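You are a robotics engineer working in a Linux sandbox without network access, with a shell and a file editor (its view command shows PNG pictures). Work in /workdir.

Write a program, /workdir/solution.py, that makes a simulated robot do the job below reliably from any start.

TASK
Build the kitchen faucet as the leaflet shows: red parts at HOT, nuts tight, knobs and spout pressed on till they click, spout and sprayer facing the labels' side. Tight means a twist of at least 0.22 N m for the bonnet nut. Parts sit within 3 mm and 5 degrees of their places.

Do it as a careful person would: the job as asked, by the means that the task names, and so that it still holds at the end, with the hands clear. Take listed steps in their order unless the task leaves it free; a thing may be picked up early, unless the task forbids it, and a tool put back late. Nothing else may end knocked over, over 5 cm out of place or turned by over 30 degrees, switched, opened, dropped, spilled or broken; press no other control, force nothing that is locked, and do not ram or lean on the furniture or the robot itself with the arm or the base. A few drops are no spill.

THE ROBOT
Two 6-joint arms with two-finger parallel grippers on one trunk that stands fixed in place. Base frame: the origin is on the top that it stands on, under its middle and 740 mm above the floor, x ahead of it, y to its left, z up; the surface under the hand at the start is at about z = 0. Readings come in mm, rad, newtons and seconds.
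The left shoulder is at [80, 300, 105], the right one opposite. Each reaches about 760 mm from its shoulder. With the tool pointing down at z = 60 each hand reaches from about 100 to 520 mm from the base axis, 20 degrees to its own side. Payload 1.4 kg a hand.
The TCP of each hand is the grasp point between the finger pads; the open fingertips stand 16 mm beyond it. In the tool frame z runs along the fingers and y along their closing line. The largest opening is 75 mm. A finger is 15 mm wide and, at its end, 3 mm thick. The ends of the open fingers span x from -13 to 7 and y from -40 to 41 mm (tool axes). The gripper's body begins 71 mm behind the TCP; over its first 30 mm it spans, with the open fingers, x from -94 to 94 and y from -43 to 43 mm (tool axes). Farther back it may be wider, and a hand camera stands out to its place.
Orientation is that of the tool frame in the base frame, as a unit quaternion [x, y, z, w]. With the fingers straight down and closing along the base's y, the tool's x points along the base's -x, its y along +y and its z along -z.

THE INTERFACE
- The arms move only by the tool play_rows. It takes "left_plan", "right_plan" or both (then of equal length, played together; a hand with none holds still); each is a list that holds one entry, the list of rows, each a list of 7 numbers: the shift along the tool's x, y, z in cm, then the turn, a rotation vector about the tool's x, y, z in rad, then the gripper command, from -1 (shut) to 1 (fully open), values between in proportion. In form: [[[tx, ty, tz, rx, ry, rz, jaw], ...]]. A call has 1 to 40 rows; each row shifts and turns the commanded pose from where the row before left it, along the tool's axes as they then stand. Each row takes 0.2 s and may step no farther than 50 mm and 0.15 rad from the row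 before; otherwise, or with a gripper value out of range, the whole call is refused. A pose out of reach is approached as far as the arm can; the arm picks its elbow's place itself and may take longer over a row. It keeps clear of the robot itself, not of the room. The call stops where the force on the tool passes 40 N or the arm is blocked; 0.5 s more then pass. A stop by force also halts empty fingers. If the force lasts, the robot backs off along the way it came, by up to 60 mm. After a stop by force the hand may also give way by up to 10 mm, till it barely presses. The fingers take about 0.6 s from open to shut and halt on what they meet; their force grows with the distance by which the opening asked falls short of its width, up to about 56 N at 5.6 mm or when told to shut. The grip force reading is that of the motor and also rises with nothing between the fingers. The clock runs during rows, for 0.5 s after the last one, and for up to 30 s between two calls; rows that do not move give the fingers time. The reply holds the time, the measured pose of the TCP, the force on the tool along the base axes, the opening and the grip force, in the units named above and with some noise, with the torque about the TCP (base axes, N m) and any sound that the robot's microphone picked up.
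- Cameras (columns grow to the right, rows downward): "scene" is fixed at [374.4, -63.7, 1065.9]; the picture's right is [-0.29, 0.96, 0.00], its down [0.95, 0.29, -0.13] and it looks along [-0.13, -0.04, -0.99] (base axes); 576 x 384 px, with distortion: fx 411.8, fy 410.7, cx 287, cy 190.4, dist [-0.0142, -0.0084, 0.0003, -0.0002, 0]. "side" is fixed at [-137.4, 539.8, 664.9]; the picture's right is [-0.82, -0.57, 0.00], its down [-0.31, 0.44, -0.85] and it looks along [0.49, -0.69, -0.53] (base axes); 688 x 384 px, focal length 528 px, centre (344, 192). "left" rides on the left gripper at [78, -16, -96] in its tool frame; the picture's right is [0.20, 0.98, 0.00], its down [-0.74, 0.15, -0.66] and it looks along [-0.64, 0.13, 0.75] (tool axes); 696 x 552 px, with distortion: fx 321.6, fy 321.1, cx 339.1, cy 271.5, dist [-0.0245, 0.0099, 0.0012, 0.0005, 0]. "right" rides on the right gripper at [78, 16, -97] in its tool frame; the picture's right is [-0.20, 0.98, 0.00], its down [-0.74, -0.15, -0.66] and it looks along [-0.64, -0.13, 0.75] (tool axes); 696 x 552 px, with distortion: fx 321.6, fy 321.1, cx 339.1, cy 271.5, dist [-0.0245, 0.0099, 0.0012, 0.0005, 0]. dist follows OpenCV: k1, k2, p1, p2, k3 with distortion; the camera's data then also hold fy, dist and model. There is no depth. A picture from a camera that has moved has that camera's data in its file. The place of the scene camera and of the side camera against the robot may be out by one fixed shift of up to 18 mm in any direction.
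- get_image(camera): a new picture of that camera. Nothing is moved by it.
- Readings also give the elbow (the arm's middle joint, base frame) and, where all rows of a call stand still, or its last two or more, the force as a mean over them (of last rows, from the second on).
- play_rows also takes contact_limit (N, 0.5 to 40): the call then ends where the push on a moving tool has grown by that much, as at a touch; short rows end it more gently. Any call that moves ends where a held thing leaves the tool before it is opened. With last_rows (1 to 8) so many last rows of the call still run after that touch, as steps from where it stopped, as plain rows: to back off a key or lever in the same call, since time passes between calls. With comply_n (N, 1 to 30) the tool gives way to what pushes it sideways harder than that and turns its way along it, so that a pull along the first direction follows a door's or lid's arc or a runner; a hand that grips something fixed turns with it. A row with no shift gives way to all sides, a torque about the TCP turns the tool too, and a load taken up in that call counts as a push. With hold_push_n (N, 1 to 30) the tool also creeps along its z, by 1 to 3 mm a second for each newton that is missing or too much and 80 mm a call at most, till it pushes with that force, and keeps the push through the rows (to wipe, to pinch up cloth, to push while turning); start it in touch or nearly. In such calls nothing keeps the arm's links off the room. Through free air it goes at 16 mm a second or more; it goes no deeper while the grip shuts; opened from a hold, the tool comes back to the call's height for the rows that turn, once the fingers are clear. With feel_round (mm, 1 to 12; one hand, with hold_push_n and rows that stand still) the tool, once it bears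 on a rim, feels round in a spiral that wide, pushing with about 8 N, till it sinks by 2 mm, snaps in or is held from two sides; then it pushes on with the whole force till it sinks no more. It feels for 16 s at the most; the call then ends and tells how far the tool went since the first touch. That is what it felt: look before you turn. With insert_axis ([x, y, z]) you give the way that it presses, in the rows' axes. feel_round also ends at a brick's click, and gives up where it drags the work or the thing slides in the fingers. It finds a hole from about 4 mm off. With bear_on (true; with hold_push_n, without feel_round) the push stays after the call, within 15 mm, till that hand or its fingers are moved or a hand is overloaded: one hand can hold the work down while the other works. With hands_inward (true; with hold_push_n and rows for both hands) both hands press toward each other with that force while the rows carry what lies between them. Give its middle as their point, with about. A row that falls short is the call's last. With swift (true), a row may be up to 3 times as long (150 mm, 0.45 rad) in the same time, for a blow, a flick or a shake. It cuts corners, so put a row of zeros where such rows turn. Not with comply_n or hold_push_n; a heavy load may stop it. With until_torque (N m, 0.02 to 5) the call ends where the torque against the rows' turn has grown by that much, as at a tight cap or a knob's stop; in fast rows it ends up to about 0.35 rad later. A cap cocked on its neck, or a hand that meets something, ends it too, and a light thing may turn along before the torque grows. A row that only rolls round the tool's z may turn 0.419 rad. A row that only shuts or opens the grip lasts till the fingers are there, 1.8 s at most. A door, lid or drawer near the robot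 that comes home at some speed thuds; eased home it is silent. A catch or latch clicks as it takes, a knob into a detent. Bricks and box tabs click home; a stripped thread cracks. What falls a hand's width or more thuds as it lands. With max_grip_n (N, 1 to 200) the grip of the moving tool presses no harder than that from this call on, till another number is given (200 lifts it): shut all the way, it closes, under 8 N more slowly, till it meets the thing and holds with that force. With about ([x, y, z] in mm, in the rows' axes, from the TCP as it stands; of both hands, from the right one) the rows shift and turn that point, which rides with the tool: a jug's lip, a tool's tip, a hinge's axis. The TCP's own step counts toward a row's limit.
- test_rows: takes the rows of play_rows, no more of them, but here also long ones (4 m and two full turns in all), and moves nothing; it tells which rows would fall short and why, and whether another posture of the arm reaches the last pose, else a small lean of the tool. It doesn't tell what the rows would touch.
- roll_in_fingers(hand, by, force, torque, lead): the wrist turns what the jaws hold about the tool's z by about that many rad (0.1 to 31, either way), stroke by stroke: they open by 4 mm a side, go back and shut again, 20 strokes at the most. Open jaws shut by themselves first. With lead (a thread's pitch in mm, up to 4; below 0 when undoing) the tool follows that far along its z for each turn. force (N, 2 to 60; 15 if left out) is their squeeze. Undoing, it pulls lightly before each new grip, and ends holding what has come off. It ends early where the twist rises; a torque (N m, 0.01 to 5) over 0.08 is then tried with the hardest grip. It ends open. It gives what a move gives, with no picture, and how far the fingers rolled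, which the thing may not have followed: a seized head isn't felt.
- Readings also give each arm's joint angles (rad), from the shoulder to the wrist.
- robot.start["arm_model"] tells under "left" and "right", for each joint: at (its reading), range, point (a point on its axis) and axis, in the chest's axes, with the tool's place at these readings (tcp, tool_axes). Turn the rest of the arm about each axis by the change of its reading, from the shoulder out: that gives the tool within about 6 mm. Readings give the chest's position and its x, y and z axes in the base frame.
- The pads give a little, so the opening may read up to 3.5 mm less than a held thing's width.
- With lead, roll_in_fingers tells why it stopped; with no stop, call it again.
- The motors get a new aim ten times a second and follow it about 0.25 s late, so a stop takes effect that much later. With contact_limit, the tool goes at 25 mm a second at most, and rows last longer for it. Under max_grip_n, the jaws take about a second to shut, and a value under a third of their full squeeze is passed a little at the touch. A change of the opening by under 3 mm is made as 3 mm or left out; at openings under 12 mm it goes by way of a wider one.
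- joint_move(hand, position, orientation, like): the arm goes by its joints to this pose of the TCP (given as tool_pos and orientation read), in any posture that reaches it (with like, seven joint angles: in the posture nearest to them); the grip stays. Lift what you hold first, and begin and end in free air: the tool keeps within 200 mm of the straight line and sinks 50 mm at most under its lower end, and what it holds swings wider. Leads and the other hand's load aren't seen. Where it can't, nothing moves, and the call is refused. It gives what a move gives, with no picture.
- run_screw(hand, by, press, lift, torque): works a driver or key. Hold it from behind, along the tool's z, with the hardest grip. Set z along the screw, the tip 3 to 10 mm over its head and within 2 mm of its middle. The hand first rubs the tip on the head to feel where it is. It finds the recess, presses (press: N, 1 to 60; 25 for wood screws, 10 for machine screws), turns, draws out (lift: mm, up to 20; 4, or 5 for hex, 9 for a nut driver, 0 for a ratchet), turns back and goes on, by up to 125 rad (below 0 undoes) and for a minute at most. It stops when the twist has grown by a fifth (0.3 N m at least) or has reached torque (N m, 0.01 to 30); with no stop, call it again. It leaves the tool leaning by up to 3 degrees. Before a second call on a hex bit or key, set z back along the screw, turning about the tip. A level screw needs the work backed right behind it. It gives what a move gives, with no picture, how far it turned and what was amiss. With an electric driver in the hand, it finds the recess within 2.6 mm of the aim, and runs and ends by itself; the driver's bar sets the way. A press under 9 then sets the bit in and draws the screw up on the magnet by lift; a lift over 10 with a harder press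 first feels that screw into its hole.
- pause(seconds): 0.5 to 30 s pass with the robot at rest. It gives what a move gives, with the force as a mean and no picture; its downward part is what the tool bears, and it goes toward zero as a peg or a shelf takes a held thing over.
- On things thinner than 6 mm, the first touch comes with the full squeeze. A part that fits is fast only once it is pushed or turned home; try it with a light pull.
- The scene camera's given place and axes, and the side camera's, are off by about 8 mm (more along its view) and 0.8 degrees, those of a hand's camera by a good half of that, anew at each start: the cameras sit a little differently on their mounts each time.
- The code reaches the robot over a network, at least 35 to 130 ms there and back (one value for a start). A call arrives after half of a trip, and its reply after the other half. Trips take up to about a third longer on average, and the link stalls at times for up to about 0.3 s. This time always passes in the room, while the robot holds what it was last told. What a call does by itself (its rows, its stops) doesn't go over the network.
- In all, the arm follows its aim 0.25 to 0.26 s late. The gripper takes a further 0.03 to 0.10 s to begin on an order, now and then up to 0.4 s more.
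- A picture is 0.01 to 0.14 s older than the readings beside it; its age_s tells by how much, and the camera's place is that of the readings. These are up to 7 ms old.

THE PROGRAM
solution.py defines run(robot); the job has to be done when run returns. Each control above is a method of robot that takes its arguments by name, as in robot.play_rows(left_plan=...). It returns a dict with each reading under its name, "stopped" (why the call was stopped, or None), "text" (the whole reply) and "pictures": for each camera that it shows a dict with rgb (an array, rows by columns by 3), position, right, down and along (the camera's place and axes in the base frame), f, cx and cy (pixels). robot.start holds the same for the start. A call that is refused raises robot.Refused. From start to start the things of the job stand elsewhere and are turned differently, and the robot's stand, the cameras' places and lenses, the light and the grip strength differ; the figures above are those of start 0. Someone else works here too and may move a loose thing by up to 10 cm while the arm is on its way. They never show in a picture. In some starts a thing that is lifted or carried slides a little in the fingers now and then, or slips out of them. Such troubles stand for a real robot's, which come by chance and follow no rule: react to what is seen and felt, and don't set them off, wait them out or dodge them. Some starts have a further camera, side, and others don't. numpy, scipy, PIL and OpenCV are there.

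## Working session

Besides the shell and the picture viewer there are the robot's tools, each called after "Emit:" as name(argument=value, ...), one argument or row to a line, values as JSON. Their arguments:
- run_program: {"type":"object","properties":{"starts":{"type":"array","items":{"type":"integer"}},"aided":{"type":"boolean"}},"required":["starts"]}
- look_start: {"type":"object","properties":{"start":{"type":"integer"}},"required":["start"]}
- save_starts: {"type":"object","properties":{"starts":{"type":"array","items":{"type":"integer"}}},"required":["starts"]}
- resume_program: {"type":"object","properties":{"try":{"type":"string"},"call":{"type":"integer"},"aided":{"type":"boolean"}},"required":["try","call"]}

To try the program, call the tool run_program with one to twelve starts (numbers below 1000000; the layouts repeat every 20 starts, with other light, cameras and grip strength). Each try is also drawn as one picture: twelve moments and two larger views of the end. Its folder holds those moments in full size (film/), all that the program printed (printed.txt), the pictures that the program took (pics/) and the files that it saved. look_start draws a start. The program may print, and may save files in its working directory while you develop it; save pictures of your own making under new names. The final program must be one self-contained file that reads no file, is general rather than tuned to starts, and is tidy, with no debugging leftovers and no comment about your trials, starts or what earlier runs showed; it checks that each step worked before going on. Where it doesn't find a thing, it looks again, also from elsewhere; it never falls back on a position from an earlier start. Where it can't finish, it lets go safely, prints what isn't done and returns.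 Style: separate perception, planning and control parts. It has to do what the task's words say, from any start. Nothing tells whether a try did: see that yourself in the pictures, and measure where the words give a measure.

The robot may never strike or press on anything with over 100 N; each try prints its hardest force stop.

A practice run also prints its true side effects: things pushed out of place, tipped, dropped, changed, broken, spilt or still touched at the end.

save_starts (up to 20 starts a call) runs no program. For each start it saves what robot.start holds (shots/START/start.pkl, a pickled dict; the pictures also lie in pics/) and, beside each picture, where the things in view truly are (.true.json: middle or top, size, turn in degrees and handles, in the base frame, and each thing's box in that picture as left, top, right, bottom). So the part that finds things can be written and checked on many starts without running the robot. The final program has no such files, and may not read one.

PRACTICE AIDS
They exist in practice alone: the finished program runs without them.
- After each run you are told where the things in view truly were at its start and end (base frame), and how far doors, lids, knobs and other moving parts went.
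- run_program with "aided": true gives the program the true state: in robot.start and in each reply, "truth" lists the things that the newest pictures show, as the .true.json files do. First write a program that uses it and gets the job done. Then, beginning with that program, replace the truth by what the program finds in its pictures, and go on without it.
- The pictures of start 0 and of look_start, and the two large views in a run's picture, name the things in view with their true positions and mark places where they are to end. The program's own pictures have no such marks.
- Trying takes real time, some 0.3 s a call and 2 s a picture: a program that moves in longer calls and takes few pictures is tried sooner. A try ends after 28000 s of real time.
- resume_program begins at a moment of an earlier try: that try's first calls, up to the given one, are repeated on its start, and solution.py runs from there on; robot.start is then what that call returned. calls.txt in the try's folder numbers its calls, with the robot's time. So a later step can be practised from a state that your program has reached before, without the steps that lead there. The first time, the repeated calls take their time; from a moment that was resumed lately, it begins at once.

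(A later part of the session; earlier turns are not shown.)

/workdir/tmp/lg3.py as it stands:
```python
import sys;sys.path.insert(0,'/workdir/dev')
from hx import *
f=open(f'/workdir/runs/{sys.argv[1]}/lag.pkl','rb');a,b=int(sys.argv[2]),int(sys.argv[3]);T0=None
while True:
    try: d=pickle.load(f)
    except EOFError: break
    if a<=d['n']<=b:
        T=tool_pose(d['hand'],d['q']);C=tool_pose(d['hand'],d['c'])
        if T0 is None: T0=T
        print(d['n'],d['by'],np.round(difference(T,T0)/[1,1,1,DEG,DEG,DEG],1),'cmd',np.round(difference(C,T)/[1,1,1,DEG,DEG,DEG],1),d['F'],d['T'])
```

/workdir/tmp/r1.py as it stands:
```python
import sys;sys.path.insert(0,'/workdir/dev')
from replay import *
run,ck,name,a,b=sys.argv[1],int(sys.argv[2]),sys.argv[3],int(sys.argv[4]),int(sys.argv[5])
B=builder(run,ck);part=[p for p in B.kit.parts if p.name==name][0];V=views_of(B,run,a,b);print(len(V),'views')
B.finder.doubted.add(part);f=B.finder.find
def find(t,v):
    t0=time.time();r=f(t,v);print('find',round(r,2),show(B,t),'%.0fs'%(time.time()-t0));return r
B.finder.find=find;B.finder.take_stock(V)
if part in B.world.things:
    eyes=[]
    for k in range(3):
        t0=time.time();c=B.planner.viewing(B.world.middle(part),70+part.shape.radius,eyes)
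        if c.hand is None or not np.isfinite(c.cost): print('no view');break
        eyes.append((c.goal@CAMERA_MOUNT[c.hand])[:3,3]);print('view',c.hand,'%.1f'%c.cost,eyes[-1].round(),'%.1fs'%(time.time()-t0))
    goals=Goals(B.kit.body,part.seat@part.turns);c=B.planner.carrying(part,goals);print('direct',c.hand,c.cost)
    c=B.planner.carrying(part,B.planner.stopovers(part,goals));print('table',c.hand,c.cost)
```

View /workdir/tmp/a.png

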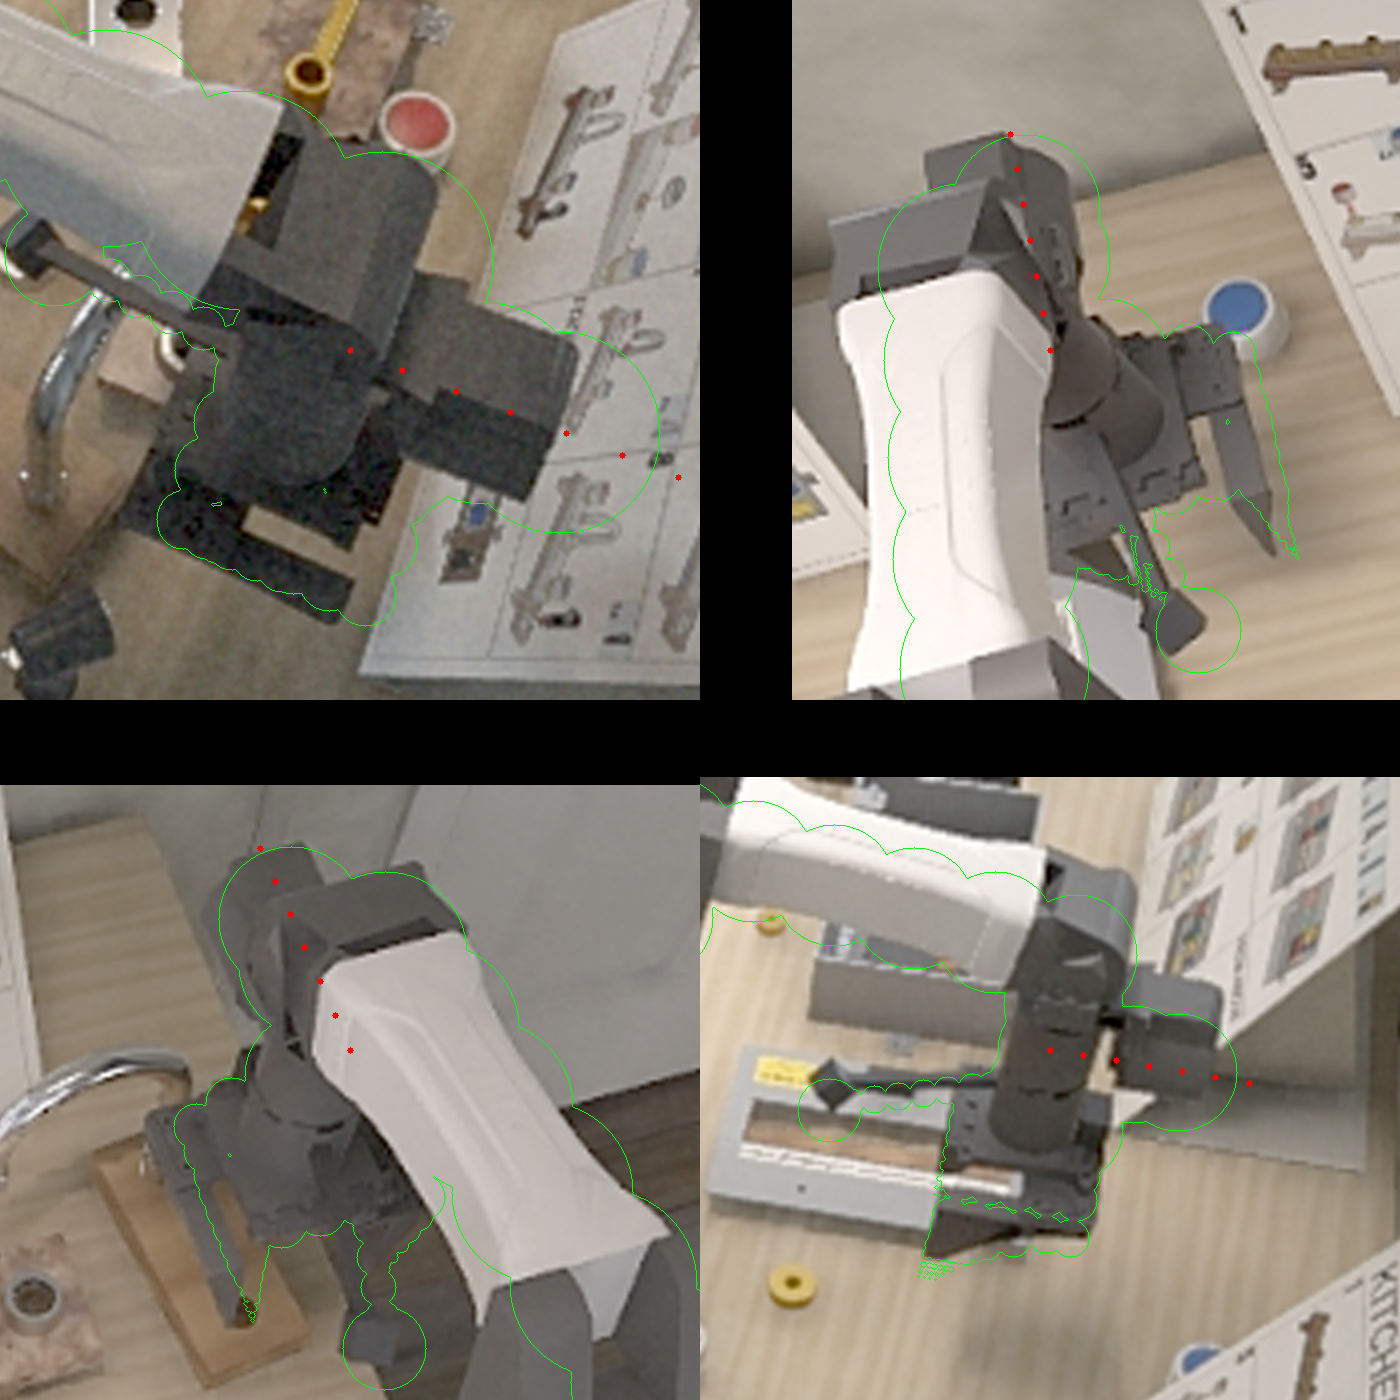

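```bash
cd /workdir && grep -n "arm_balls\|link_balls" src/*.py dev/*.py tmp/r1.py| grep -v "^dev/lib" | cut -c1-190; sed -n 1,20p src/20_kit.py; sed -n 55,70p src/20_kit.py; grep -n "def carry" -A6 src/10_geometry.py; grep -n "def spin" -A4 src/10_geometry.py; cat dev/fallen.py
```

```text
src/22_arm_model.py:149:def link_balls(hand, joints):
src/22_arm_model.py:156:def arm_balls(hand, joints, tool, gap):
src/22_arm_model.py:158:    (on_links, thick), (on_tool, thin) = link_balls(hand, joints), gripper_balls(hand, round(gap))
src/34_world.py:156:            centres, radii = link_balls(other, self.joints(other))
src/34_world.py:158:                centres, radii = arm_balls(other, self.joints(other), self.frame(other), self.gaps[other])
src/50_plan.py:47:        self.other_arm = cKDTree(link_balls(OTHER[hand], parked(OTHER[hand]))[0])
src/50_plan.py:52:        centres, radii = arm_balls(self.hand, joints, tools, gap)


# ======================================================================================
# The kit. The body's frame lies on the table under the middle socket; +y is HOT, the labels face -x.
# ======================================================================================

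STONE_TOP, PLATE_TOP, SOCKET_TOP, GUIDE_TOP = 43.7, 68.2, 78.0, 58.0
VALVE_Y = {"red": 101.6, "blue": -101.6}
GUIDE_Y = -172.1


def socket(y):
    return Lathe([(0, STONE_TOP), (13.3, STONE_TOP), (13.3, 77.2), (12.5, SOCKET_TOP), (11, SOCKET_TOP), (10.2, 77.2),
                  (10.2, 52), (0, 52)], "brass", shift(y=y))


def cartridge(colour):
    return Shape(Lathe([(0, 0), (9.8, 0), (9.8, 25.5), (0, 25.5)], colour),
                 Slab((-1.9, 1.9), (-12.7, 12.7), (21, 25.3), colour),
                 Lathe([(0, 25.4), (5.9, 25.4), (5.9, 51.8), (4.8, 53.3), (0, 53.3)], "brass"))
                Lathe([(0, -27.4), (16.7, -27.4), (12.5, 12.5), (0, 12.5)], "black", SPRAYER_HEAD),
                Slab((15, 18.2), (-4.9, 4.9), (61.3, 104.7), "chrome"))
HOLDER_HOLE, HOLDER_FLOOR = 55.0, 6.5
HOLDER = Shape(Slab((-35, 35), (-85, 85), (0, 29.5), "wood", 0, [(0, y, 11.2) for y in (-HOLDER_HOLE, HOLDER_HOLE)]))


UPRIGHT, ON_SIDE, UPSIDE_DOWN = (0, 0), (0, 90), (0, 180)
ANY_WAY_UP, FLAT = (ON_SIDE, UPSIDE_DOWN), ((90, 0), (-90, 0))


@functools.cache
def resting(shape, rest):
    """The pose of a shape on the table at the origin. A rest is a turn from upright, in degrees about x and y."""
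    frame = spin(*np.multiply(rest, DEG))
    place = np.r_[carry(frame, shape.middle)[:2], carry(frame, shape.skin(2.0))[:, 2].min()]
    return frame if rest == UPRIGHT else pose(-place) @ frame
59:def carry(frame, points):
60-    """The points moved by a frame, or by each of many frames."""
61-    return points @ np.swapaxes(frame[..., :3, :3], -1, -2) + (frame[:3, 3] if frame.ndim == 2 else frame[..., None, :3, 3])
62-
63-
64-def unit(vectors):
65-    return vectors / np.maximum(np.linalg.norm(vectors, axis=-1, keepdims=True), 1e-9)
30:def spin(x=0.0, y=0.0, z=0.0):
31-    return pose(rotation=turn((x, y, z)))
32-
33-
34-def nudge(vector):
"""offline bench on the dropped-part states"""
import sys,os
sys.path.insert(0,'/workdir/dev')
from hx import *
TRUTH={
215:"deck plate [455, -106, 31] tilt 153 | red cartridge [180, -183, 10] tilt 90 | blue cartridge [180, -142, 10] tilt 90 | spout ring [256, -286, 8] tilt 0 | side sprayer [362, -320, 16] tilt 91 | bonnet nut [236, -120, 6] tilt 180 | red knob [417, 127, 23] tilt 90 | bonnet nut [228, 80, 6] tilt 0 | blue knob [88, 17, 23] tilt 90 | spout [410, -255, 38] tilt 99",
216:"red cartridge [455, 105, 10] tilt 90 | blue cartridge [464, -85, 10] tilt 90 | red knob [293, 227, 19] tilt 0 | blue knob [353, 137, 19] tilt 180 | spout [528, 57, 79] tilt 145",
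217:"deck plate [241, -58, 13] tilt 0 | red cartridge [436, -156, 27] tilt 0 | blue cartridge [370, 111, 10] tilt 90 | spout ring [107, -65, 8] tilt 0 | side sprayer [243, -305, 16] tilt 91 | bonnet nut [141, 70, 6] tilt 0 | red knob [364, 167, 19] tilt 180 | bonnet nut [272, 138, 6] tilt 180 | blue knob [372, 218, 19] tilt 180 | spout [310, -159, 56] tilt 104",
218:"red cartridge [190, 45, 10] tilt 90 | blue cartridge [477, 206, 10] tilt 90 | side sprayer [424, -296, 16] tilt 91 | red knob [337, 207, 19] tilt 180 | blue knob [463, 141, 19] tilt 180 | spout [482, -133, 24] tilt 70",
202:"deck plate [206, -88, 13] tilt 0 | red cartridge [263, -181, 10] tilt 90 | blue cartridge [267, 63, 10] tilt 90 | spout ring [351, -323, 46] tilt 155 | side sprayer [305, -286, 38] tilt 105 | bonnet nut [88, 4, 6] tilt 0 | red knob [312, 151, 23] tilt 90 | bonnet nut [302, 58, 6] tilt 0 | blue knob [562, 154, 23] tilt 90 | spout [428, -238, 89] tilt 29"}
import re
def truth(s): return [(m[1].strip(),np.array(eval(m[2]),float),int(m[3])) for m in re.finditer(r'([a-z ]+) (\[.*?\]) tilt (\d+)',TRUTH[s])]
def rebuild(B):
    """a Builder of the current code with the old one's knowledge"""
    kit=Kit();W=B.world;old=[B.kit.body,B.kit.holder]+B.kit.parts;new=[kit.body,kit.holder]+kit.parts;m=dict(zip(old,new))
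    for o,n in m.items():
        n.anchor=o.anchor;n.parent=m.get(o.parent,o.parent)
        if hasattr(o,'seat'): n.seat=o.seat
    W.things=[m[t] for t in W.things]
    W.belief.slots={(m[k] if k in m else (m[k[0]],k[1]) if k[0] in m else k):v for k,v in W.belief.slots.items()}
    N=Builder.__new__(Builder);N.__dict__=dict(B.__dict__);N.kit=kit;N.finder=Finder(W,kit);N.planner=Planner(W)
    N.holder_failed=False;N.origins={m[t]:f for t,f in getattr(B,'origins',{}).items()}
    if hasattr(B.finder,'doubted'): N.finder.doubted={m[t] for t in B.finder.doubted};N.finder.last={m[t]:f for t,f in B.finder.last.items()}
    N.seated={m[t] for t in B.seated};N.depths={m[t]:d for t,d in B.depths.items()}
    return N
def case(s,k=0):
    d=glob.glob(f'/workdir/runs/0*_start{s}/views.pkl')[-1][:-9]
    n,_,B=pickle.load(open(d+'ck00.pkl','rb'));V=pickle.load(open(d+'views.pkl','rb'))[0][k]
    for v in V: v.rgb=v.rgb.astype(np.float32)
    return rebuild(B),V
def report(B,s):
    W=B.world;out=[]
    for t in B.kit.parts:
        tr=[x for x in truth(s) if x[0]==t.name]
        if t not in W.things: out.append(f'{t.name}: MISSING'+('' if tr else '?'));continue
        F=W.frame(t);c=carry(F,t.shape.middle)
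        if tr:
            _,p,a=min(tr,key=lambda x:np.linalg.norm(x[1]-c));out.append(f'{t.name}: {np.linalg.norm(p-c):.0f}mm tilt {tilt(F)/DEG:.0f}/{a}')
        else: out.append(f'{t.name}: {np.round(c)} tilt {tilt(F)/DEG:.0f}')
    return ' | '.join(out)
```

```bash
cd /workdir && ./lg 044_start528 1260 1740 e | cut -c1-200 | head -90
```

```text
1260 STEP 13 face spout
1260 STEP 14 press spout
1276 >> heard: snap
1284 STEP 15 face spout
1386 !! face spout: the spout does not face the labels' side
1535 !! face spout: the spout does not face the labels' side
1671 !! face spout: the spout does not face the labels' side
1737 STEP 16 seat side sprayer
```

```bash
cd /workdir && ./lg 044_start528 1225 1390 b s w | cut -c1-200 | head -120;  ./lg 044_start528 1390 1740 | grep "left sp\|reached" | cut -c1-150
```

```text
1225 see r nut .72 1.1/0.1; kno .46 0.1/0.0; spo .70 0.7/0.1; spo .70 0.5/0.2
1230 felt [1.2 0.4 -2.1] [-0.3 0.1 0.0] F [1.3, 2.0, -0.3]
1230 reached spout right cost 1.8 pitch 43 head -74 lean 5 [-56.2 -1.8 181.0] goal None miss [1.2 0.4 -2.1]
1231 gap 18.7 58.0
1235 see spo .68 3.0/0.8; spo .68 3.1/0.8
1235 drawn True holder [-0.0 0.0 0.0 -0.0 -0.0 -0.0] [-0.7, 0.9, -3.3]
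1237 see spo .73 0.3/0.1; spo .73 0.4/0.1
1240 see spo .76 0.2/0.1; spo .76 0.2/0.1
1242 see spo .75 0.1/0.0; spo .75 0.1/0.0; kno .88 1.2/0.1; kno .87 0.8/0.1
1245 felt [-2.9 -0.9 5.7] [0.7 -0.5 -0.0] F [0.9, 0.1, 4.9]
1246 see spo .73 1.4/0.4; spo .73 1.6/0.5; bod .72 0.8/0.1; kno .83 0.8/0.1; kno .80 0.1/0.0; rin .40 0.0/0.0
1246 entered spout [-0.4 0.2 5.2] -> [-0.1 0.2 5.1]
1247 stroke 18 rows -> True turned 0.2 F [-3.4, -1.8, 1.4] T [-0.05, -0.22, -0.04] gap 18.7
1248 >> row 1 (right): touch
1249 felt [-8.3 -1.8 5.2] [-0.3 1.5 0.2] F [-0.9, -1.0, 0.7]
1250 see spo .56 9.5/3.5; spo .74 12.4/4.5; kno .88 0.6/0.1; kno .84 0.6/0.1; rin .49 0.0/0.0
1250 entered spout [-0.8 0.3 5.1] -> [-0.2 0.2 5.3]
1251 stroke 26 rows -> True turned 1.6 F [-3.0, -0.9, -1.5] T [0.1, -0.08, 0.01] gap 18.7
1252 >> row 1 (right): touch
1253 felt [-5.6 -2.2 1.5] [-1.2 1.4 -0.1] F [0.8, 1.6, 1.9]
1254 see spo .28 3.8/1.5; spo .66 12.7/4.6; bod .75 0.7/0.1; kno .89 0.1/0.0; kno .81 0.1/0.0; rin .40 0.0/0.0
1254 entered spout [-0.2 0.2 0.5] -> [-0.1 0.1 0.4]
1254 down spout [374.0 3.1 55.5] tilt 0 is 2 pitch 26
1255 bear 0 moved [-0.2 -0.1 -0.5] [-0.1 0.2 0.1] F [-1.8, -1.4, -3.5] T [0.11, -0.02, 0.03]
1259 see r kno .89 0.4/0.0; kno .87 0.0/0.0; spo .62 0.6/1.6; spo .63 0.7/1.7
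1260 left spout [0.4 -0.4 1.5 -1.7]
1260 STEP 13 face spout
1260 STEP 14 press spout
1264 see spo .83 1.2/1.1; spo .83 0.7/1.4
1268 see l kno .40 0.0/0.0; kno .64 1.2/0.1; spo .67 0.3/1.0; spo .75 1.7/1.6
1272 felt [0.3 -0.9 -1.9] [0.1 0.1 -0.0] F [0.9, -1.3, 0.7]
1272 reached spout left cost 1.0 pitch 32 head -1 lean 30 [-2.9 0.0 136.1] goal None miss [0.3 -0.9 -1.9]
1273 gap 18.3 58.1
1274 bear 6 moved [-0.8 -0.7 -1.6] [0.1 0.2 -0.1] F [0.4, -1.2, 7.7] T [-0.04, -0.03, 0.01]
1275 bear 13 moved [-1.0 0.1 -1.7] [0.1 0.4 -0.1] F [1.5, -0.1, 13.6] T [0.0, 0.09, 0.05]
1276 >> heard: snap
1276 bear 19 moved [1.2 1.6 -2.5] [0.5 0.3 0.2] F [-0.6, 1.7, 17.0] T [-0.34, 0.09, -0.19]
1277 bear 0 moved [3.5 -0.2 3.7] [-0.7 -1.0 0.5] F [0.5, -1.0, 1.9] T [-0.13, 0.01, -0.03]
1278 bear 0 moved [0.2 0.1 0.0] [0.0 -0.1 0.0] F [0.4, 0.4, 1.0] T [-0.12, 0.02, -0.07]
1279 bear 0 moved [0.2 0.3 0.1] [-0.0 0.0 0.1] F [1.3, -1.2, 1.3] T [-0.18, -0.01, -0.05]
1282 see l kno .55 0.5/0.1; spo .74 0.6/1.6; spo .61 2.1/2.6
1284 left spout [0.0 0.6 0.3 -2.6]
1284 STEP 15 face spout
1286 see spo .77 1.6/0.5; spo .82 1.4/0.9
1290 see l kno .58 0.8/0.1; kno .65 1.7/0.3; spo .78 0.5/0.4; spo .78 0.7/0.5
1294 felt [0.4 0.3 -1.2] [0.1 0.0 0.0] F [1.3, -1.9, 0.8]
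1294 reached spout left cost 1.3 pitch 30 head -2 lean 30 [-2.9 0.0 136.1] goal 0.041198283300271754 miss [0.4 0.3 -1.2]
1295 gap 18.3 58.0
1297 bear 0 moved [0.2 0.2 0.0] [-0.0 0.1 -0.1] F [-1.1, 1.0, 0.0] T [-0.15, -0.04, -0.05]
1300 see l kno .41 0.0/0.0; kno .65 1.3/0.1; spo .79 1.0/1.0; spo .79 1.3/1.0
1302 left spout [0.1 0.9 0.1 -2.7]
1304 see spo .78 0.7/0.3; spo .60 1.1/0.2
1308 see l kno .75 0.4/0.1; kno .65 0.9/0.1; spo .79 0.3/0.1; spo .79 0.4/0.1
1310 felt [-0.0 -0.5 -1.1] [-0.1 -0.0 0.2] F [0.1, -0.9, -0.4]
1310 reached spout left cost 1.3 pitch 30 head -2 lean 30 [-2.9 0.0 136.1] goal 0.04613013470800231 miss [-0.0 -0.5 -1.1]
1311 gap 18.3 58.5
1313 bear 0 moved [0.3 0.4 0.2] [0.1 0.1 -0.1] F [-0.9, 1.4, 0.2] T [-0.2, -0.01, -0.01]
1316 see l kno .62 0.3/0.0; spo .79 0.8/1.6; spo .79 1.1/1.6
1318 left spout [0.1 0.8 0.2 -2.5]
1320 see spo .81 0.5/0.2; spo .82 1.3/0.1
1327 see l kno .64 0.7/0.1; rin .62 0.4/0.0; spo .76 0.4/0.1; spo .76 0.4/0.1
1328 felt [0.9 -1.4 -1.3] [0.3 0.3 0.2] F [1.8, -1.9, 1.4]
1328 reached spout left cost 1.3 pitch 30 head -2 lean 30 [-2.9 0.0 136.1] goal 0.04530981284426128 miss [0.9 -1.4 -1.3]
1329 gap 18.3 58.1
1331 bear 0 moved [-0.0 0.1 0.1] [-0.1 0.0 -0.1] F [0.2, -1.5, 1.6] T [-0.12, 0.03, -0.05]
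1334 see l kno .15 0.0/0.0; kno .62 0.3/0.0; spo .78 0.9/1.4; spo .79 1.2/1.4
1336 left spout [0.2 0.7 0.2 -2.5]
1338 see spo .79 0.5/0.1; spo .79 1.1/0.1
1342 see l kno .72 0.3/0.0; kno .65 0.5/0.1; spo .80 0.6/0.1; spo .80 0.6/0.1
1344 felt [-0.0 0.4 -2.0] [0.2 -0.0 -0.0] F [1.1, -1.1, -0.1]
1344 reached spout left cost 1.3 pitch 30 head -2 lean 30 [-2.9 0.0 136.1] goal 0.04523135906883313 miss [-0.0 0.4 -2.0]
1345 gap 18.3 57.9
1347 bear 0 moved [0.3 0.4 0.1] [0.0 -0.0 -0.0] F [1.4, -1.3, 1.4] T [-0.09, 0.04, -0.05]
1350 see l kno .18 0.0/0.0; kno .62 0.7/0.1; rin .65 0.1/0.0; spo .74 0.8/1.0; spo .74 1.3/1.0
1352 left spout [0.1 0.7 0.2 -2.6]
1354 see l kno .80 0.6/0.1; spo .80 0.5/0.3; spo .51 0.9/0.5
1358 see l kno .71 0.6/0.1; kno .66 1.2/0.2; spo .79 0.4/0.1; spo .80 0.5/0.2
1361 felt [-0.6 -0.6 -0.4] [-0.1 -0.1 -0.2] F [3.2, -2.9, 2.3]
1361 reached spout left cost 1.3 pitch 30 head -2 lean 30 [-2.9 0.0 136.1] goal 0.044415594491699295 miss [-0.6 -0.6 -0.4]
1362 gap 18.3 57.7
1364 bear 0 moved [0.0 0.1 0.2] [-0.0 0.0 -0.0] F [-0.1, -0.2, 0.4] T [-0.12, -0.03, 0.03]
1367 see l kno .26 0.0/0.0; kno .68 1.3/0.2; spo .79 0.9/1.0; spo .80 1.3/1.0
1369 left spout [0.2 0.9 0.1 -2.6]
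1371 see l kno .81 0.3/0.1; spo .80 0.5/0.2; spo .67 1.2/0.9
1375 see l kno .64 0.3/0.0; kno .65 0.0/0.0; spo .79 0.5/0.1; spo .79 0.6/0.2
1378 felt [0.0 0.2 -2.8] [0.3 0.4 -0.1] F [0.5, -2.4, 0.8]
1378 reached spout left cost 1.3 pitch 30 head -2 lean 30 [-2.9 0.0 136.1] goal 0.0474164636138128 miss [0.0 0.2 -2.8]
1379 gap 18.3 57.8
1381 bear 0 moved [0.3 0.4 0.1] [0.1 -0.0 -0.1] F [-0.2, -0.1, -1.1] T [-0.16, 0.04, -0.06]
1384 see l kno .12 0.0/0.0; kno .64 0.2/0.0; rin .62 0.0/0.0; spo .76 0.8/1.4; spo .76 1.2/1.4
1386 left spout [0.1 0.7 0.2 -2.6]
1386 !! face spout: the spout does not face the labels' side
1387 bear 0 moved [0.5 -0.2 -1.3] [-0.0 -0.0 0.0] F [-1.9, 1.5, -3.0] T [-0.03, 0.01, 0.04]
1390 bear 0 moved [0.7 -0.1 -0.0] [-0.0 0.1 0.1] F [-0.8, 0.2, 0.3] T [0.01, 0.0, 0.0]
1433 reached spout right cost 1.3 pitch 30 head -2 lean 30 [-2.9 0.0 136.1] goal 0.04674750573723063 miss [0.0 -0.1 -1.7]
1441 left spout [0.2 0.6 0.2 -2.8]
1451 reached spout right cost 1.3 pitch 30 head -2 lean 30 [-2.9 0.0 136.1] goal 0.04888471477043366 miss [-0.1 0.2 -3.3]
1459 left spout [0.4 0.8 0.2 -2.9]
1468 reached spout right cost 1.3 pitch 30 head -3 lean 30 [-2.9 0.0 136.1] goal 0.0507199180673239 miss [0.3 0.6 -2.1]
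1476 left spout [0.3 1.2 0.5 -3.1]
1491 reached spout right cost 1.3 pitch 30 head -2 lean 30 [-2.9 0.0 136.1] goal 0.05102441156827853 miss [1.6 0.4 -0.9]
1499 left spout [1.3 0.6 0.4 -2.7]
1510 reached spout right cost 1.3 pitch 30 head -2 lean 30 [-2.9 0.0 136.1] goal 0.046996244670606924 miss [0.5 -0.0 -3.0]
1518 left spout [0.3 1.2 0.4 -3.1]
1527 reached spout right cost 1.3 pitch 30 head -2 lean 30 [-2.9 0.0 136.1] goal 0.04854391668237579 miss [-0.7 -0.6 -0.3]
1535 left spout [0.2 0.6 0.0 -2.8]
1583 reached spout right cost 1.9 pitch 20 head -21 lean 14 [-18.1 -0.3 162.0] goal 0.043674031153538184 miss [0.4 0.6 -0.0]
1590 left spout [0.1 0.3 0.2 -2.8]
1597 reached spout right cost 1.9 pitch 20 head -21 lean 14 [-18.1 -0.3 162.0] goal 0.04894304339379962 miss [0.4 1.3 1.3]
1605 left spout [0.3 0.3 0.3 -2.7]
1613 reached spout right cost 1.9 pitch 20 head -21 lean 14 [-18.1 -0.3 162.0] goal 0.04713679573231344 miss [-0.7 -0.2 -2.3]
1621 left spout [0.3 0.4 0.1 -2.7]
1631 reached spout right cost 1.9 pitch 20 head -21 lean 14 [-18.1 -0.3 162.0] goal 0.04772643315329539 miss [-0.3 0.1 -0.8]
1638 left spout [0.2 0.2 0.3 -2.6]
1646 reached spout right cost 1.9 pitch 20 head -21 lean 14 [-18.1 -0.3 162.0] goal 0.04649846574342886 miss [-0.0 -0.1 -3.1]
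1654 left spout [0.2 0.3 0.2 -2.7]
1663 reached spout right cost 1.9 pitch 20 head -21 lean 14 [-18.1 -0.3 162.0] goal 0.0484960562161576 miss [1.1 0.9 -0.7]
1671 left spout [0.2 0.4 0.3 -2.7]
1716 reached spout left cost 2.0 pitch 20 head 16 lean 14 [-18.1 0.3 162.0] goal 0.04576328994040413 miss [-1.6 0.6 0.7]
1723 left spout [0.2 0.5 0.2 -2.7]
1730 reached spout left cost 2.0 pitch 20 head 16 lean 14 [-18.1 0.3 162.0] goal 0.04557481373486949 miss [-1.0 1.7 1.5]
1737 left spout [0.3 -0.8 1.0 -2.0]
```

```bash
cd /workdir && for d in runs/03[3-9]* runs/04[0-4]*; do [ -f $d/log.txt ] && echo "$(basename $d) $(awk '/STEP 12/{f=1} f&&/STEP 1[3-7]/{printf "|S%s ",$4} f&&/reached/&&!/goal None/{for(i=1;i<=NF;i++) if($i=="goal") printf "g%.1f ",$(i+1)*57.3; match($0,/\[[-0-9. ]+\] goal/); split(substr($0,RSTART+1,RLENGTH),a," "); printf "r%.0f ",a[1]} f&&/ left s/{sub(/\]/,"",$NF); printf "=%s ",$NF}' $d/log.txt | cut -c1-230)"; done | grep "|"; cat runs/044_start528/printed.txt | tail -5 | cut -c1-400
```

```text
033_start3 g1031.4 r0 =-89.4 |S13 g90.2 r0 =-0.6 |S14 =0.3 |S15 |S16 g0.0 r0 =-0.3 |S17 
033_start4 g1031.4 r0 =-89.6 |S13 g74.7 r0 =-16.4 g16.8 r0 =0.1 |S14 =0.4 |S15 |S16 g0.0 r0 =1.2 |S17 
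033_start7 g0.0 r0 =0.1 |S13 |S14 =0.2 |S15 |S16 g0.0 r0 =-0.7 |S17 
033_start8 g0.0 r0 =0.5 |S13 |S14 =0.5 |S15 |S16 g0.0 r0 =0.5 |S17 
033_start9 g974.1 r0 =-105.0 |S13 g45.0 r0 =-62.2 g37.4 r0 =-26.5 g27.1 r0 =0.2 |S14 =0.1 |S15 |S16 g0.0 r0 =0.6 |S17 
037_start316 =60.6 |S13 g-60.0 r-3 =0.2 |S14 =0.5 |S15 |S16 
037_start317 =0.1 |S13 |S14 =-0.4 |S15 |S16 =-119.7 |S17 g53.5 r0 =-65.0 g63.8 r-1 =0.0 
037_start318 =75.7 |S13 g-75.3 r-3 =9.0 g-8.9 r-3 =0.5 |S14 =0.5 |S15 |S16 =-105.0 |S17 g105.0 r0 =0.7 
038_start411 =-90.5 |S13 g78.0 r-3 =-12.3 g13.2 r-3 =-0.3 |S14 =0.6 |S15 |S16 =-0.3 |S17 
038_start414 =-2.0 |S13 |S14 =-1.6 |S15 |S16 =-0.4 |S17 
038_start415 =-0.1 |S13 |S14 =0.6 |S15 |S16 =-0.3 |S17 
038_start416 =-75.3 |S13 g60.1 r-3 =-18.2 g18.6 r-3 =-0.5 |S14 =-0.2 |S15 |S16 =-0.3 |S17 
038_start418 =-90.0 |S13 g75.0 r-3 =-16.7 g17.1 r-3 =0.2 |S14 =-0.6 |S15 |S16 =-104.7 |S17 g104.2 r0 =0.5 
038_start419 =0.1 |S13 |S14 =0.4 |S15 |S16 =-0.4 |S17 
041_start520 |S16 =-109.7 |S17 g109.7 r-1 =3.2 g-3.4 r-1 =0.2 
041_start521 =-15.2 |S13 g15.4 r-3 =0.2 |S14 =-1.3 |S15 |S16 =-35.2 |S17 g37.7 r-1 =-1.6 
041_start522 =-0.7 |S13 |S14 =-1.3 |S15 |S16 
041_start523 =1.8 |S13 |S14 =-0.1 |S15 |S16 
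041_start524 =-45.3 |S13 g43.0 r-3 =-4.8 g5.0 r-3 =0.9 |S14 =1.1 |S15 |S16 =-119.5 |S17 g66.8 r0 =-53.2 g52.9 r-1 =0.4 
041_start525 =-75.1 |S13 g50.5 r-9 =-26.6 g26.7 r-3 =-1.5 |S14 =-1.3 |S15 |S16 =147.6 |S17 g-74.0 r0 =74.3 g-75.2 r-1 =0.5 
044_start526 =-1.1 |S13 |S14 =-1.0 |S15 |S16 =151.5 |S17 g-84.3 r1 =71.5 g-72.2 r-2 =0.0 
044_start527 =77.5 |S13 g-51.6 r-30 =26.0 g-26.3 r-3 =-0.1 |S14 =-0.2 |S15 |S16 
044_start528 =-1.7 |S13 |S14 =-2.6 |S15 g2.4 r-3 =-2.7 g2.6 r-3 =-2.5 g2.6 r-3 =-2.5 g2.6 r-3 =-2.6 g2.5 r-3 =-2.6 g2.7 r-3 =-2.6 g2.7 r-3 =-2.8 g2.8 r-3 =-2.9 g2.9 r-3 =-3.1 g2.9 r-3 =-2.7 g2.7 r-3 =-3.1 g2.8 r-3 =-2.8 g2.5 r-18 =-2.8 g2.8 r-
044_start529 =-0.4 |S13 |S14 =-0.2 |S15 |S16 
044_start530 =-29.3 |S13 g28.3 r-3 =-1.8 |S14 =-2.3 |S15 |S16 =135.0 |S17 g-74.8 r0 =61.5 g-62.1 r-1 =-0.3 
044_start531 =59.1 |S13 g-59.2 r-3 =0.1 |S14 =1.3 |S15 |S16 
DONE surveys 19 | seat blue knob: the fingers met something at the blue knob | seat spout: how the spout lies is not clear | face spout: the spout does not face the labels' side | face spout: the spout does not face the labels' side | face spout: the spout does not face the labels' side | seat side sprayer: stopped in row 5 (right hand): the arm was blocked (forearm on something outside); the comm
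```

```bash
cd /workdir && python3 tmp/lg3.py 044_start528 1294 1299; python3 tmp/lg3.py 044_start528 1310 1314;python3 tmp/lg3.py 044_start528 1597 1602; python3 tmp/lg3.py 044_start528 1730 1734
```

```text
1294 feel_to [0. 0. 0. 0. 0. 0.] cmd [-1.3 -0.1  4.6 -0.7 -0.6 -0.2] [1.3, -1.9, 0.8] [0.02, 0.01, 0.02]
1295 set_opening [-0.2  0.   0.9 -0.1 -0.2  0. ] cmd [-1.1 -0.1  3.8 -0.6 -0.4 -0.2] [2.0, -3.1, 1.5] [0.24, 0.05, 0.07]
1296 trace [-1.  -1.1  0.5 -0.   0.   0.9] cmd [ 0.4  1.2  1.6 -0.1 -0.2  1.6] [-0.6, 2.5, 0.3] [-0.09, -0.03, -0.2]
1297 bear_down [-0.6 -0.7  0.5 -0.1  0.1  0.9] cmd [-0.4 -0.4 -0.   0.  -0.1  0. ] [-1.1, 1.0, 0.0] [-0.15, -0.04, -0.05]
1298 set_opening [-0.7 -0.8  0.5 -0.1  0.1  0.9] cmd [-0.3 -0.3 -0.   0.  -0.1  0. ] [0.1, 1.4, -0.8] [-0.03, -0.01, 0.01]
1299 trace [-0.1  0.2 30.5 -0.4 -0.2  0.9] cmd [-0.8 -1.1 -2.2  0.5  0.5 -0.1] [-2.5, 3.2, -3.6] [-0.04, -0.04, 0.0]
1310 feel_to [0. 0. 0. 0. 0. 0.] cmd [-0.7  1.   4.6 -0.6 -0.6 -0.3] [0.1, -0.9, -0.4] [-0.02, 0.01, -0.01]
1311 set_opening [-0.   0.5  0.1  0.3 -0.2 -0.1] cmd [-0.7  0.5  4.5 -0.9 -0.5 -0.2] [1.9, -2.2, 0.5] [0.23, 0.05, 0.06]
1312 trace [-0.5 -0.1 -0.4  0.4  0.2  1.6] cmd [ 0.4  0.5  0.6  0.1 -0.3  1.2] [-1.5, 4.0, 1.0] [-0.24, 0.04, -0.31]
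1313 bear_down [-0.1  0.4 -0.2  0.4  0.3  1.4] cmd [-0.4 -0.5 -0.2 -0.1 -0.1  0.1] [-0.9, 1.4, 0.2] [-0.2, -0.01, -0.01]
1314 set_opening [-0.2  0.2 -0.2  0.4  0.3  1.5] cmd [-0.3 -0.3 -0.2 -0.  -0.1  0.1] [-1.6, 2.0, -0.8] [-0.02, -0.03, -0.01]
1597 trace [0. 0. 0. 0. 0. 0.] cmd [-0.1 -0.8 -2.2 -0.2  0.1 -0.2] [0.6, 0.1, 0.9] [0.03, 0.0, 0.04]
1598 set_opening [-0.1 -1.  -3.3 -0.4  0.3 -0.1] cmd [ 0.   0.2  1.1  0.2 -0.2 -0.1] [2.1, 2.5, 3.9] [-0.58, 0.17, -0.14]
1599 trace [-0.2 -1.1 -3.5 -0.4  0.4  0.6] cmd [ 0.1 -0.1  0.4  0.  -0.2  2.3] [-2.2, 0.2, 0.6] [-0.49, 0.28, -0.48]
1600 bear_down [-0.4 -0.8 -3.4 -0.4  0.4  0.3] cmd [ 0.2 -0.3 -0.1  0.   0.   0.3] [-0.1, 1.9, 1.8] [-0.41, 0.06, -0.15]
1601 set_opening [-0.5 -0.8 -3.5 -0.5  0.3  0.6] cmd [ 0.3 -0.3 -0.   0.1  0.1  0. ] [-0.1, -0.7, -0.3] [-0.04, -0.02, -0.02]
1602 trace [-0.9 -1.3 12.5  1.2 -1.4  0.5] cmd [-0.3 -0.1  8.6  0.7 -0.8  0.1] [-0.6, -0.8, -1.6] [0.01, -0.02, -0.01]
1730 trace [0. 0. 0. 0. 0. 0.] cmd [ 0.5 -1.2 -3.5  0.2  0.3 -0.2] [-3.0, 2.1, -1.7] [-0.01, 0.01, 0.02]
1731 set_opening [-0.3 -1.  -0.4 -0.1  0.1 -0. ] cmd [ 0.8 -0.2 -3.   0.3  0.3 -0.2] [-0.6, -0.1, 0.3] [0.18, 0.05, 0.04]
1732 trace [-0.7 -1.6  0.1 -0.1 -0.1  0.6] cmd [ 0.3 -0.1 -0.3  0.   0.1  2.2] [2.3, -0.2, 1.5] [-0.08, 0.03, -0.27]
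1733 bear_down [-0.6 -1.4 -0.1 -0.2  0.1  0.5] cmd [-0.1 -0.2  0.2  0.1 -0.2  0.1] [-1.3, 1.0, -2.6] [-0.09, -0.01, 0.01]
1734 set_opening [-0.4 -1.3 -0.  -0.2  0.1  0.5] cmd [-0.3 -0.3  0.1  0.1 -0.1  0.1] [-0.9, 0.6, -1.4] [-0.03, 0.0, -0.01]
```

```bash
cd /workdir && grep STEP runs/044_start529/log.txt | tail -6; a=$(grep "STEP 12" runs/044_start529/log.txt | sed 's/\[\([0-9]*\).*/\1/'); ./lg 044_start529 $a 9999 | grep -v "hardest\|felt\| gap \|entered" | cut -c1-150 | head -130
```

```text
[1037 2357s] STEP 11 seat spout ring
[1181 2702s] STEP 12 seat spout
[1570 3778s] STEP 13 face spout
[1570 3778s] STEP 14 press spout
[1592 3808s] STEP 15 face spout
[1592 3808s] STEP 16 seat side sprayer
1181 left spout ring [1.0 0.4 0.7 0.0]
1181 STEP 12 seat spout
1189 reached spout right cost 2.3 pitch 29 head 61 lean 30 [-1.2 -0.0 136.1] goal None miss [0.7 0.3 0.7]
1194 drawn True holder [-0.2 -0.3 -0.0 -0.0 -0.0 -0.1] [-1.6, 0.5, -2.1]
1194 DROP spout row 9 of 15
1195 >> heard: thud
1197 !! seat spout: practice drop
1233 find spout 0.0 33s
1233 MISSING ['spout']
1237 find spout 0.0 24s
1242 find spout 0.44 [377.5 -9.6 26.9] tilt 57 39s
1244 find spout 0.34 [367.8 -13.3 41.5] tilt 51 42s
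1249 find spout 0.39 [375.4 -8.0 27.5] tilt 53 61s
1255 find spout 0.0 41s
1255 !! seat spout: how the spout lies is not clear
1292 find spout 0.34 [379.5 -11.0 27.3] tilt 53 31s
1295 find spout 0.4 [381.4 -9.0 27.3] tilt 55 33s
1299 find spout 0.39 [379.4 -9.1 27.7] tilt 56 47s
1299 plan spout -> body right 6.5 7s
1299 plan spout -> table right 22.0 8s
1299 plan spout -> body right 6.5 6s
1301 plan spout -> body right 6.4 11s
1307 >> row 3 (right): touch
1308 >> row 3 (right): touch
1308 !! seat spout: the fingers met something at the spout
1312 tight r [2, 40, 40] red knob@0
1344 plan spout -> body right 6.9 3s
1344 plan spout -> table right 21.6 4s
1344 plan spout -> body right 6.9 3s
1348 plan spout -> body right 7.0 4s
1353 reached spout right cost 7.0 pitch 28 head 151 lean -25 [-6.5 -1.4 150.3] goal None miss [-1.0 0.4 1.1]
1354 way_out [0.0 10.0 0.0]
1373 >> row 4 (right): touch
1374 >> row 2 (right): touch
1375 RIM spout [0.4 -0.9 21.3] -> [1.6 -0.9 22.4]
1383 >> row 4 (right): touch
1384 >> row 3 (right): touch
1385 RIM spout [1.6 -2.7 23.0] -> [0.8 -2.7 22.5]
1393 >> row 4 (right): touch
1394 >> row 3 (right): touch
1395 RIM spout [2.1 0.7 21.5] -> [3.0 0.7 22.4]
1402 >> row 4 (right): touch
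1403 >> row 3 (right): touch
1408 RIM spout [-11.7 10.2 13.0] -> [-11.7 10.2 13.0]
1417 >> row 4 (right): touch
1418 >> row 3 (right): touch
1419 RIM spout [5.5 -4.9 17.0] -> [7.5 -4.8 22.0]
1428 >> row 4 (right): touch
1429 >> row 4 (right): touch
1430 RIM spout [-4.3 -5.1 23.3] -> [-4.7 -4.8 22.7]
1438 >> row 4 (right): touch
1439 >> row 4 (right): touch
1440 RIM spout [5.2 -0.9 27.3] -> [3.7 -1.1 23.9]
1451 >> row 4 (right): touch
1452 >> row 4 (right): touch
1453 RIM spout [-0.7 4.0 26.6] -> [-2.0 3.9 23.8]
1454 !! seat spout: the spout does not go into its place
1455 !! seat spout: the spout can't be set down as it is held
1458 >> row 37 (right): the held thing left the tool
1458 !! seat spout: row 37 (right): the held thing left the tool
1497 find spout 0.4 [231.1 -63.7 12.6] tilt 90 35s
1500 find spout 0.44 [224.6 -61.8 12.4] tilt 90 23s
1504 find spout 0.41 [224.9 -63.8 11.8] tilt 91 47s
1504 plan spout -> body right 4.5 2s
1504 plan spout -> body right 4.5 2s
1506 plan spout -> body left 5.9 4s
1512 plan spout -> body right 5.7 5s
1518 plan spout -> body right 5.6 2s
1523 reached spout right cost 5.6 pitch 21 head 108 lean -70 [-31.8 -9.1 171.2] goal None miss [-0.2 -0.2 -0.1]
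1542 >> row 4 (right): touch
1543 >> row 4 (right): touch
1544 RIM spout [-0.6 17.1 29.6] -> [-0.6 17.1 29.6]
1564 down spout [374.7 -97.1 55.5] tilt 0 is 0 pitch 80
1570 left spout [0.3 -0.1 1.8 -0.4]
1570 STEP 13 face spout
1570 STEP 14 press spout
1580 reached spout right cost 0.6 pitch 22 head -1 lean 20 [-2.6 0.0 136.3] goal None miss [-0.3 0.7 -1.6]
1582 bear 6 moved [-0.3 0.2 -1.3] [-0.1 0.4 0.0] F [0.2, -0.2, 4.3] T [0.02, -0.06, -0.05]
1583 bear 13 moved [-0.8 0.4 -0.9] [-0.1 0.2 0.1] F [-1.0, 0.1, 10.1] T [0.02, -0.09, 0.01]
1584 >> heard: snap
1584 bear 19 moved [0.7 -0.1 -2.1] [-0.0 0.3 -0.1] F [0.6, -0.1, 18.5] T [0.08, 0.12, 0.09]
1592 left spout [0.5 0.3 0.0 -0.2]
1592 STEP 15 face spout
1592 STEP 16 seat side sprayer
1600 reached side sprayer right cost 0.5 pitch 20 head -100 lean 20 [-1.3 0.0 99.8] goal None miss [0.3 0.6 0.1]
1605 drawn True holder [-0.4 0.1 -0.0 0.0 -0.1 0.1] [-0.9, 0.1, -0.9]
1605 DROP side sprayer row 9 of 20
1608 !! seat side sprayer: practice drop
1644 find side sprayer 0.4 [270.6 -258.5 23.8] tilt 91 44s
1647 find side sprayer 0.52 [270.5 -257.6 25.3] tilt 90 18s
1649 find side sprayer 0.5 [270.6 -257.1 24.8] tilt 91 35s
1649 plan side sprayer -> body left inf 1s
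1649 plan side sprayer -> table left inf 1s
1649 plan side sprayer -> body left inf 1s
1649 !! seat side sprayer: no hand gets at the side sprayer
1686 plan side sprayer -> body left inf 0s
1686 plan side sprayer -> table left inf 0s
1686 plan side sprayer -> body left inf 0s
1686 !! seat side sprayer: no hand gets at the side sprayer
1688 plan side sprayer -> body left inf 0s
1688 plan side sprayer -> table left inf 1s
1688 plan side sprayer -> body left inf 1s
1688 !! seat side sprayer: no hand gets at the side sprayer
1690 plan side sprayer -> body left inf 1s
1690 plan side sprayer -> table left inf 1s
1690 plan side sprayer -> body left inf 1s
1690 !! seat side sprayer: no hand gets at the side sprayer
1692 plan side sprayer -> body left inf 0s
1692 plan side sprayer -> table left inf 0s
1692 plan side sprayer -> body left inf 0s
1692 !! seat side sprayer: no hand gets at the side sprayer
1694 plan side sprayer -> body left inf 1s
1694 plan side sprayer -> table left inf 0s
1694 plan side sprayer -> body left inf 0s
1694 !! seat side sprayer: no hand gets at the side sprayer
1696 plan side sprayer -> body left inf 1s
1696 plan side sprayer -> table left inf 1s
1696 plan side sprayer -> body left inf 1s
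1696 !! seat side sprayer: no hand gets at the side sprayer
```

```bash
cd /workdir && ./crop 3 0.33 0 0 1392 1104 044_start529 1647 1649 1375 1385 1408 1419; ls runs/044_start529 | grep -E '^o1(3[5-9]|4[0-5]|64)' | tr '\n' ' '
```

```text
o1351.jpg o1358.jpg o1361.jpg o1365.jpg o1369.jpg o1375.jpg o1381.jpg o1385.jpg o1389.jpg o1395.jpg o1400.jpg o1404.jpg o1408.jpg o1413.jpg o1419.jpg o1424.jpg o1430.jpg o1434.jpg o1440.jpg o1447.jpg o1453.jpg o1647.jpg o1649.jpg 
```

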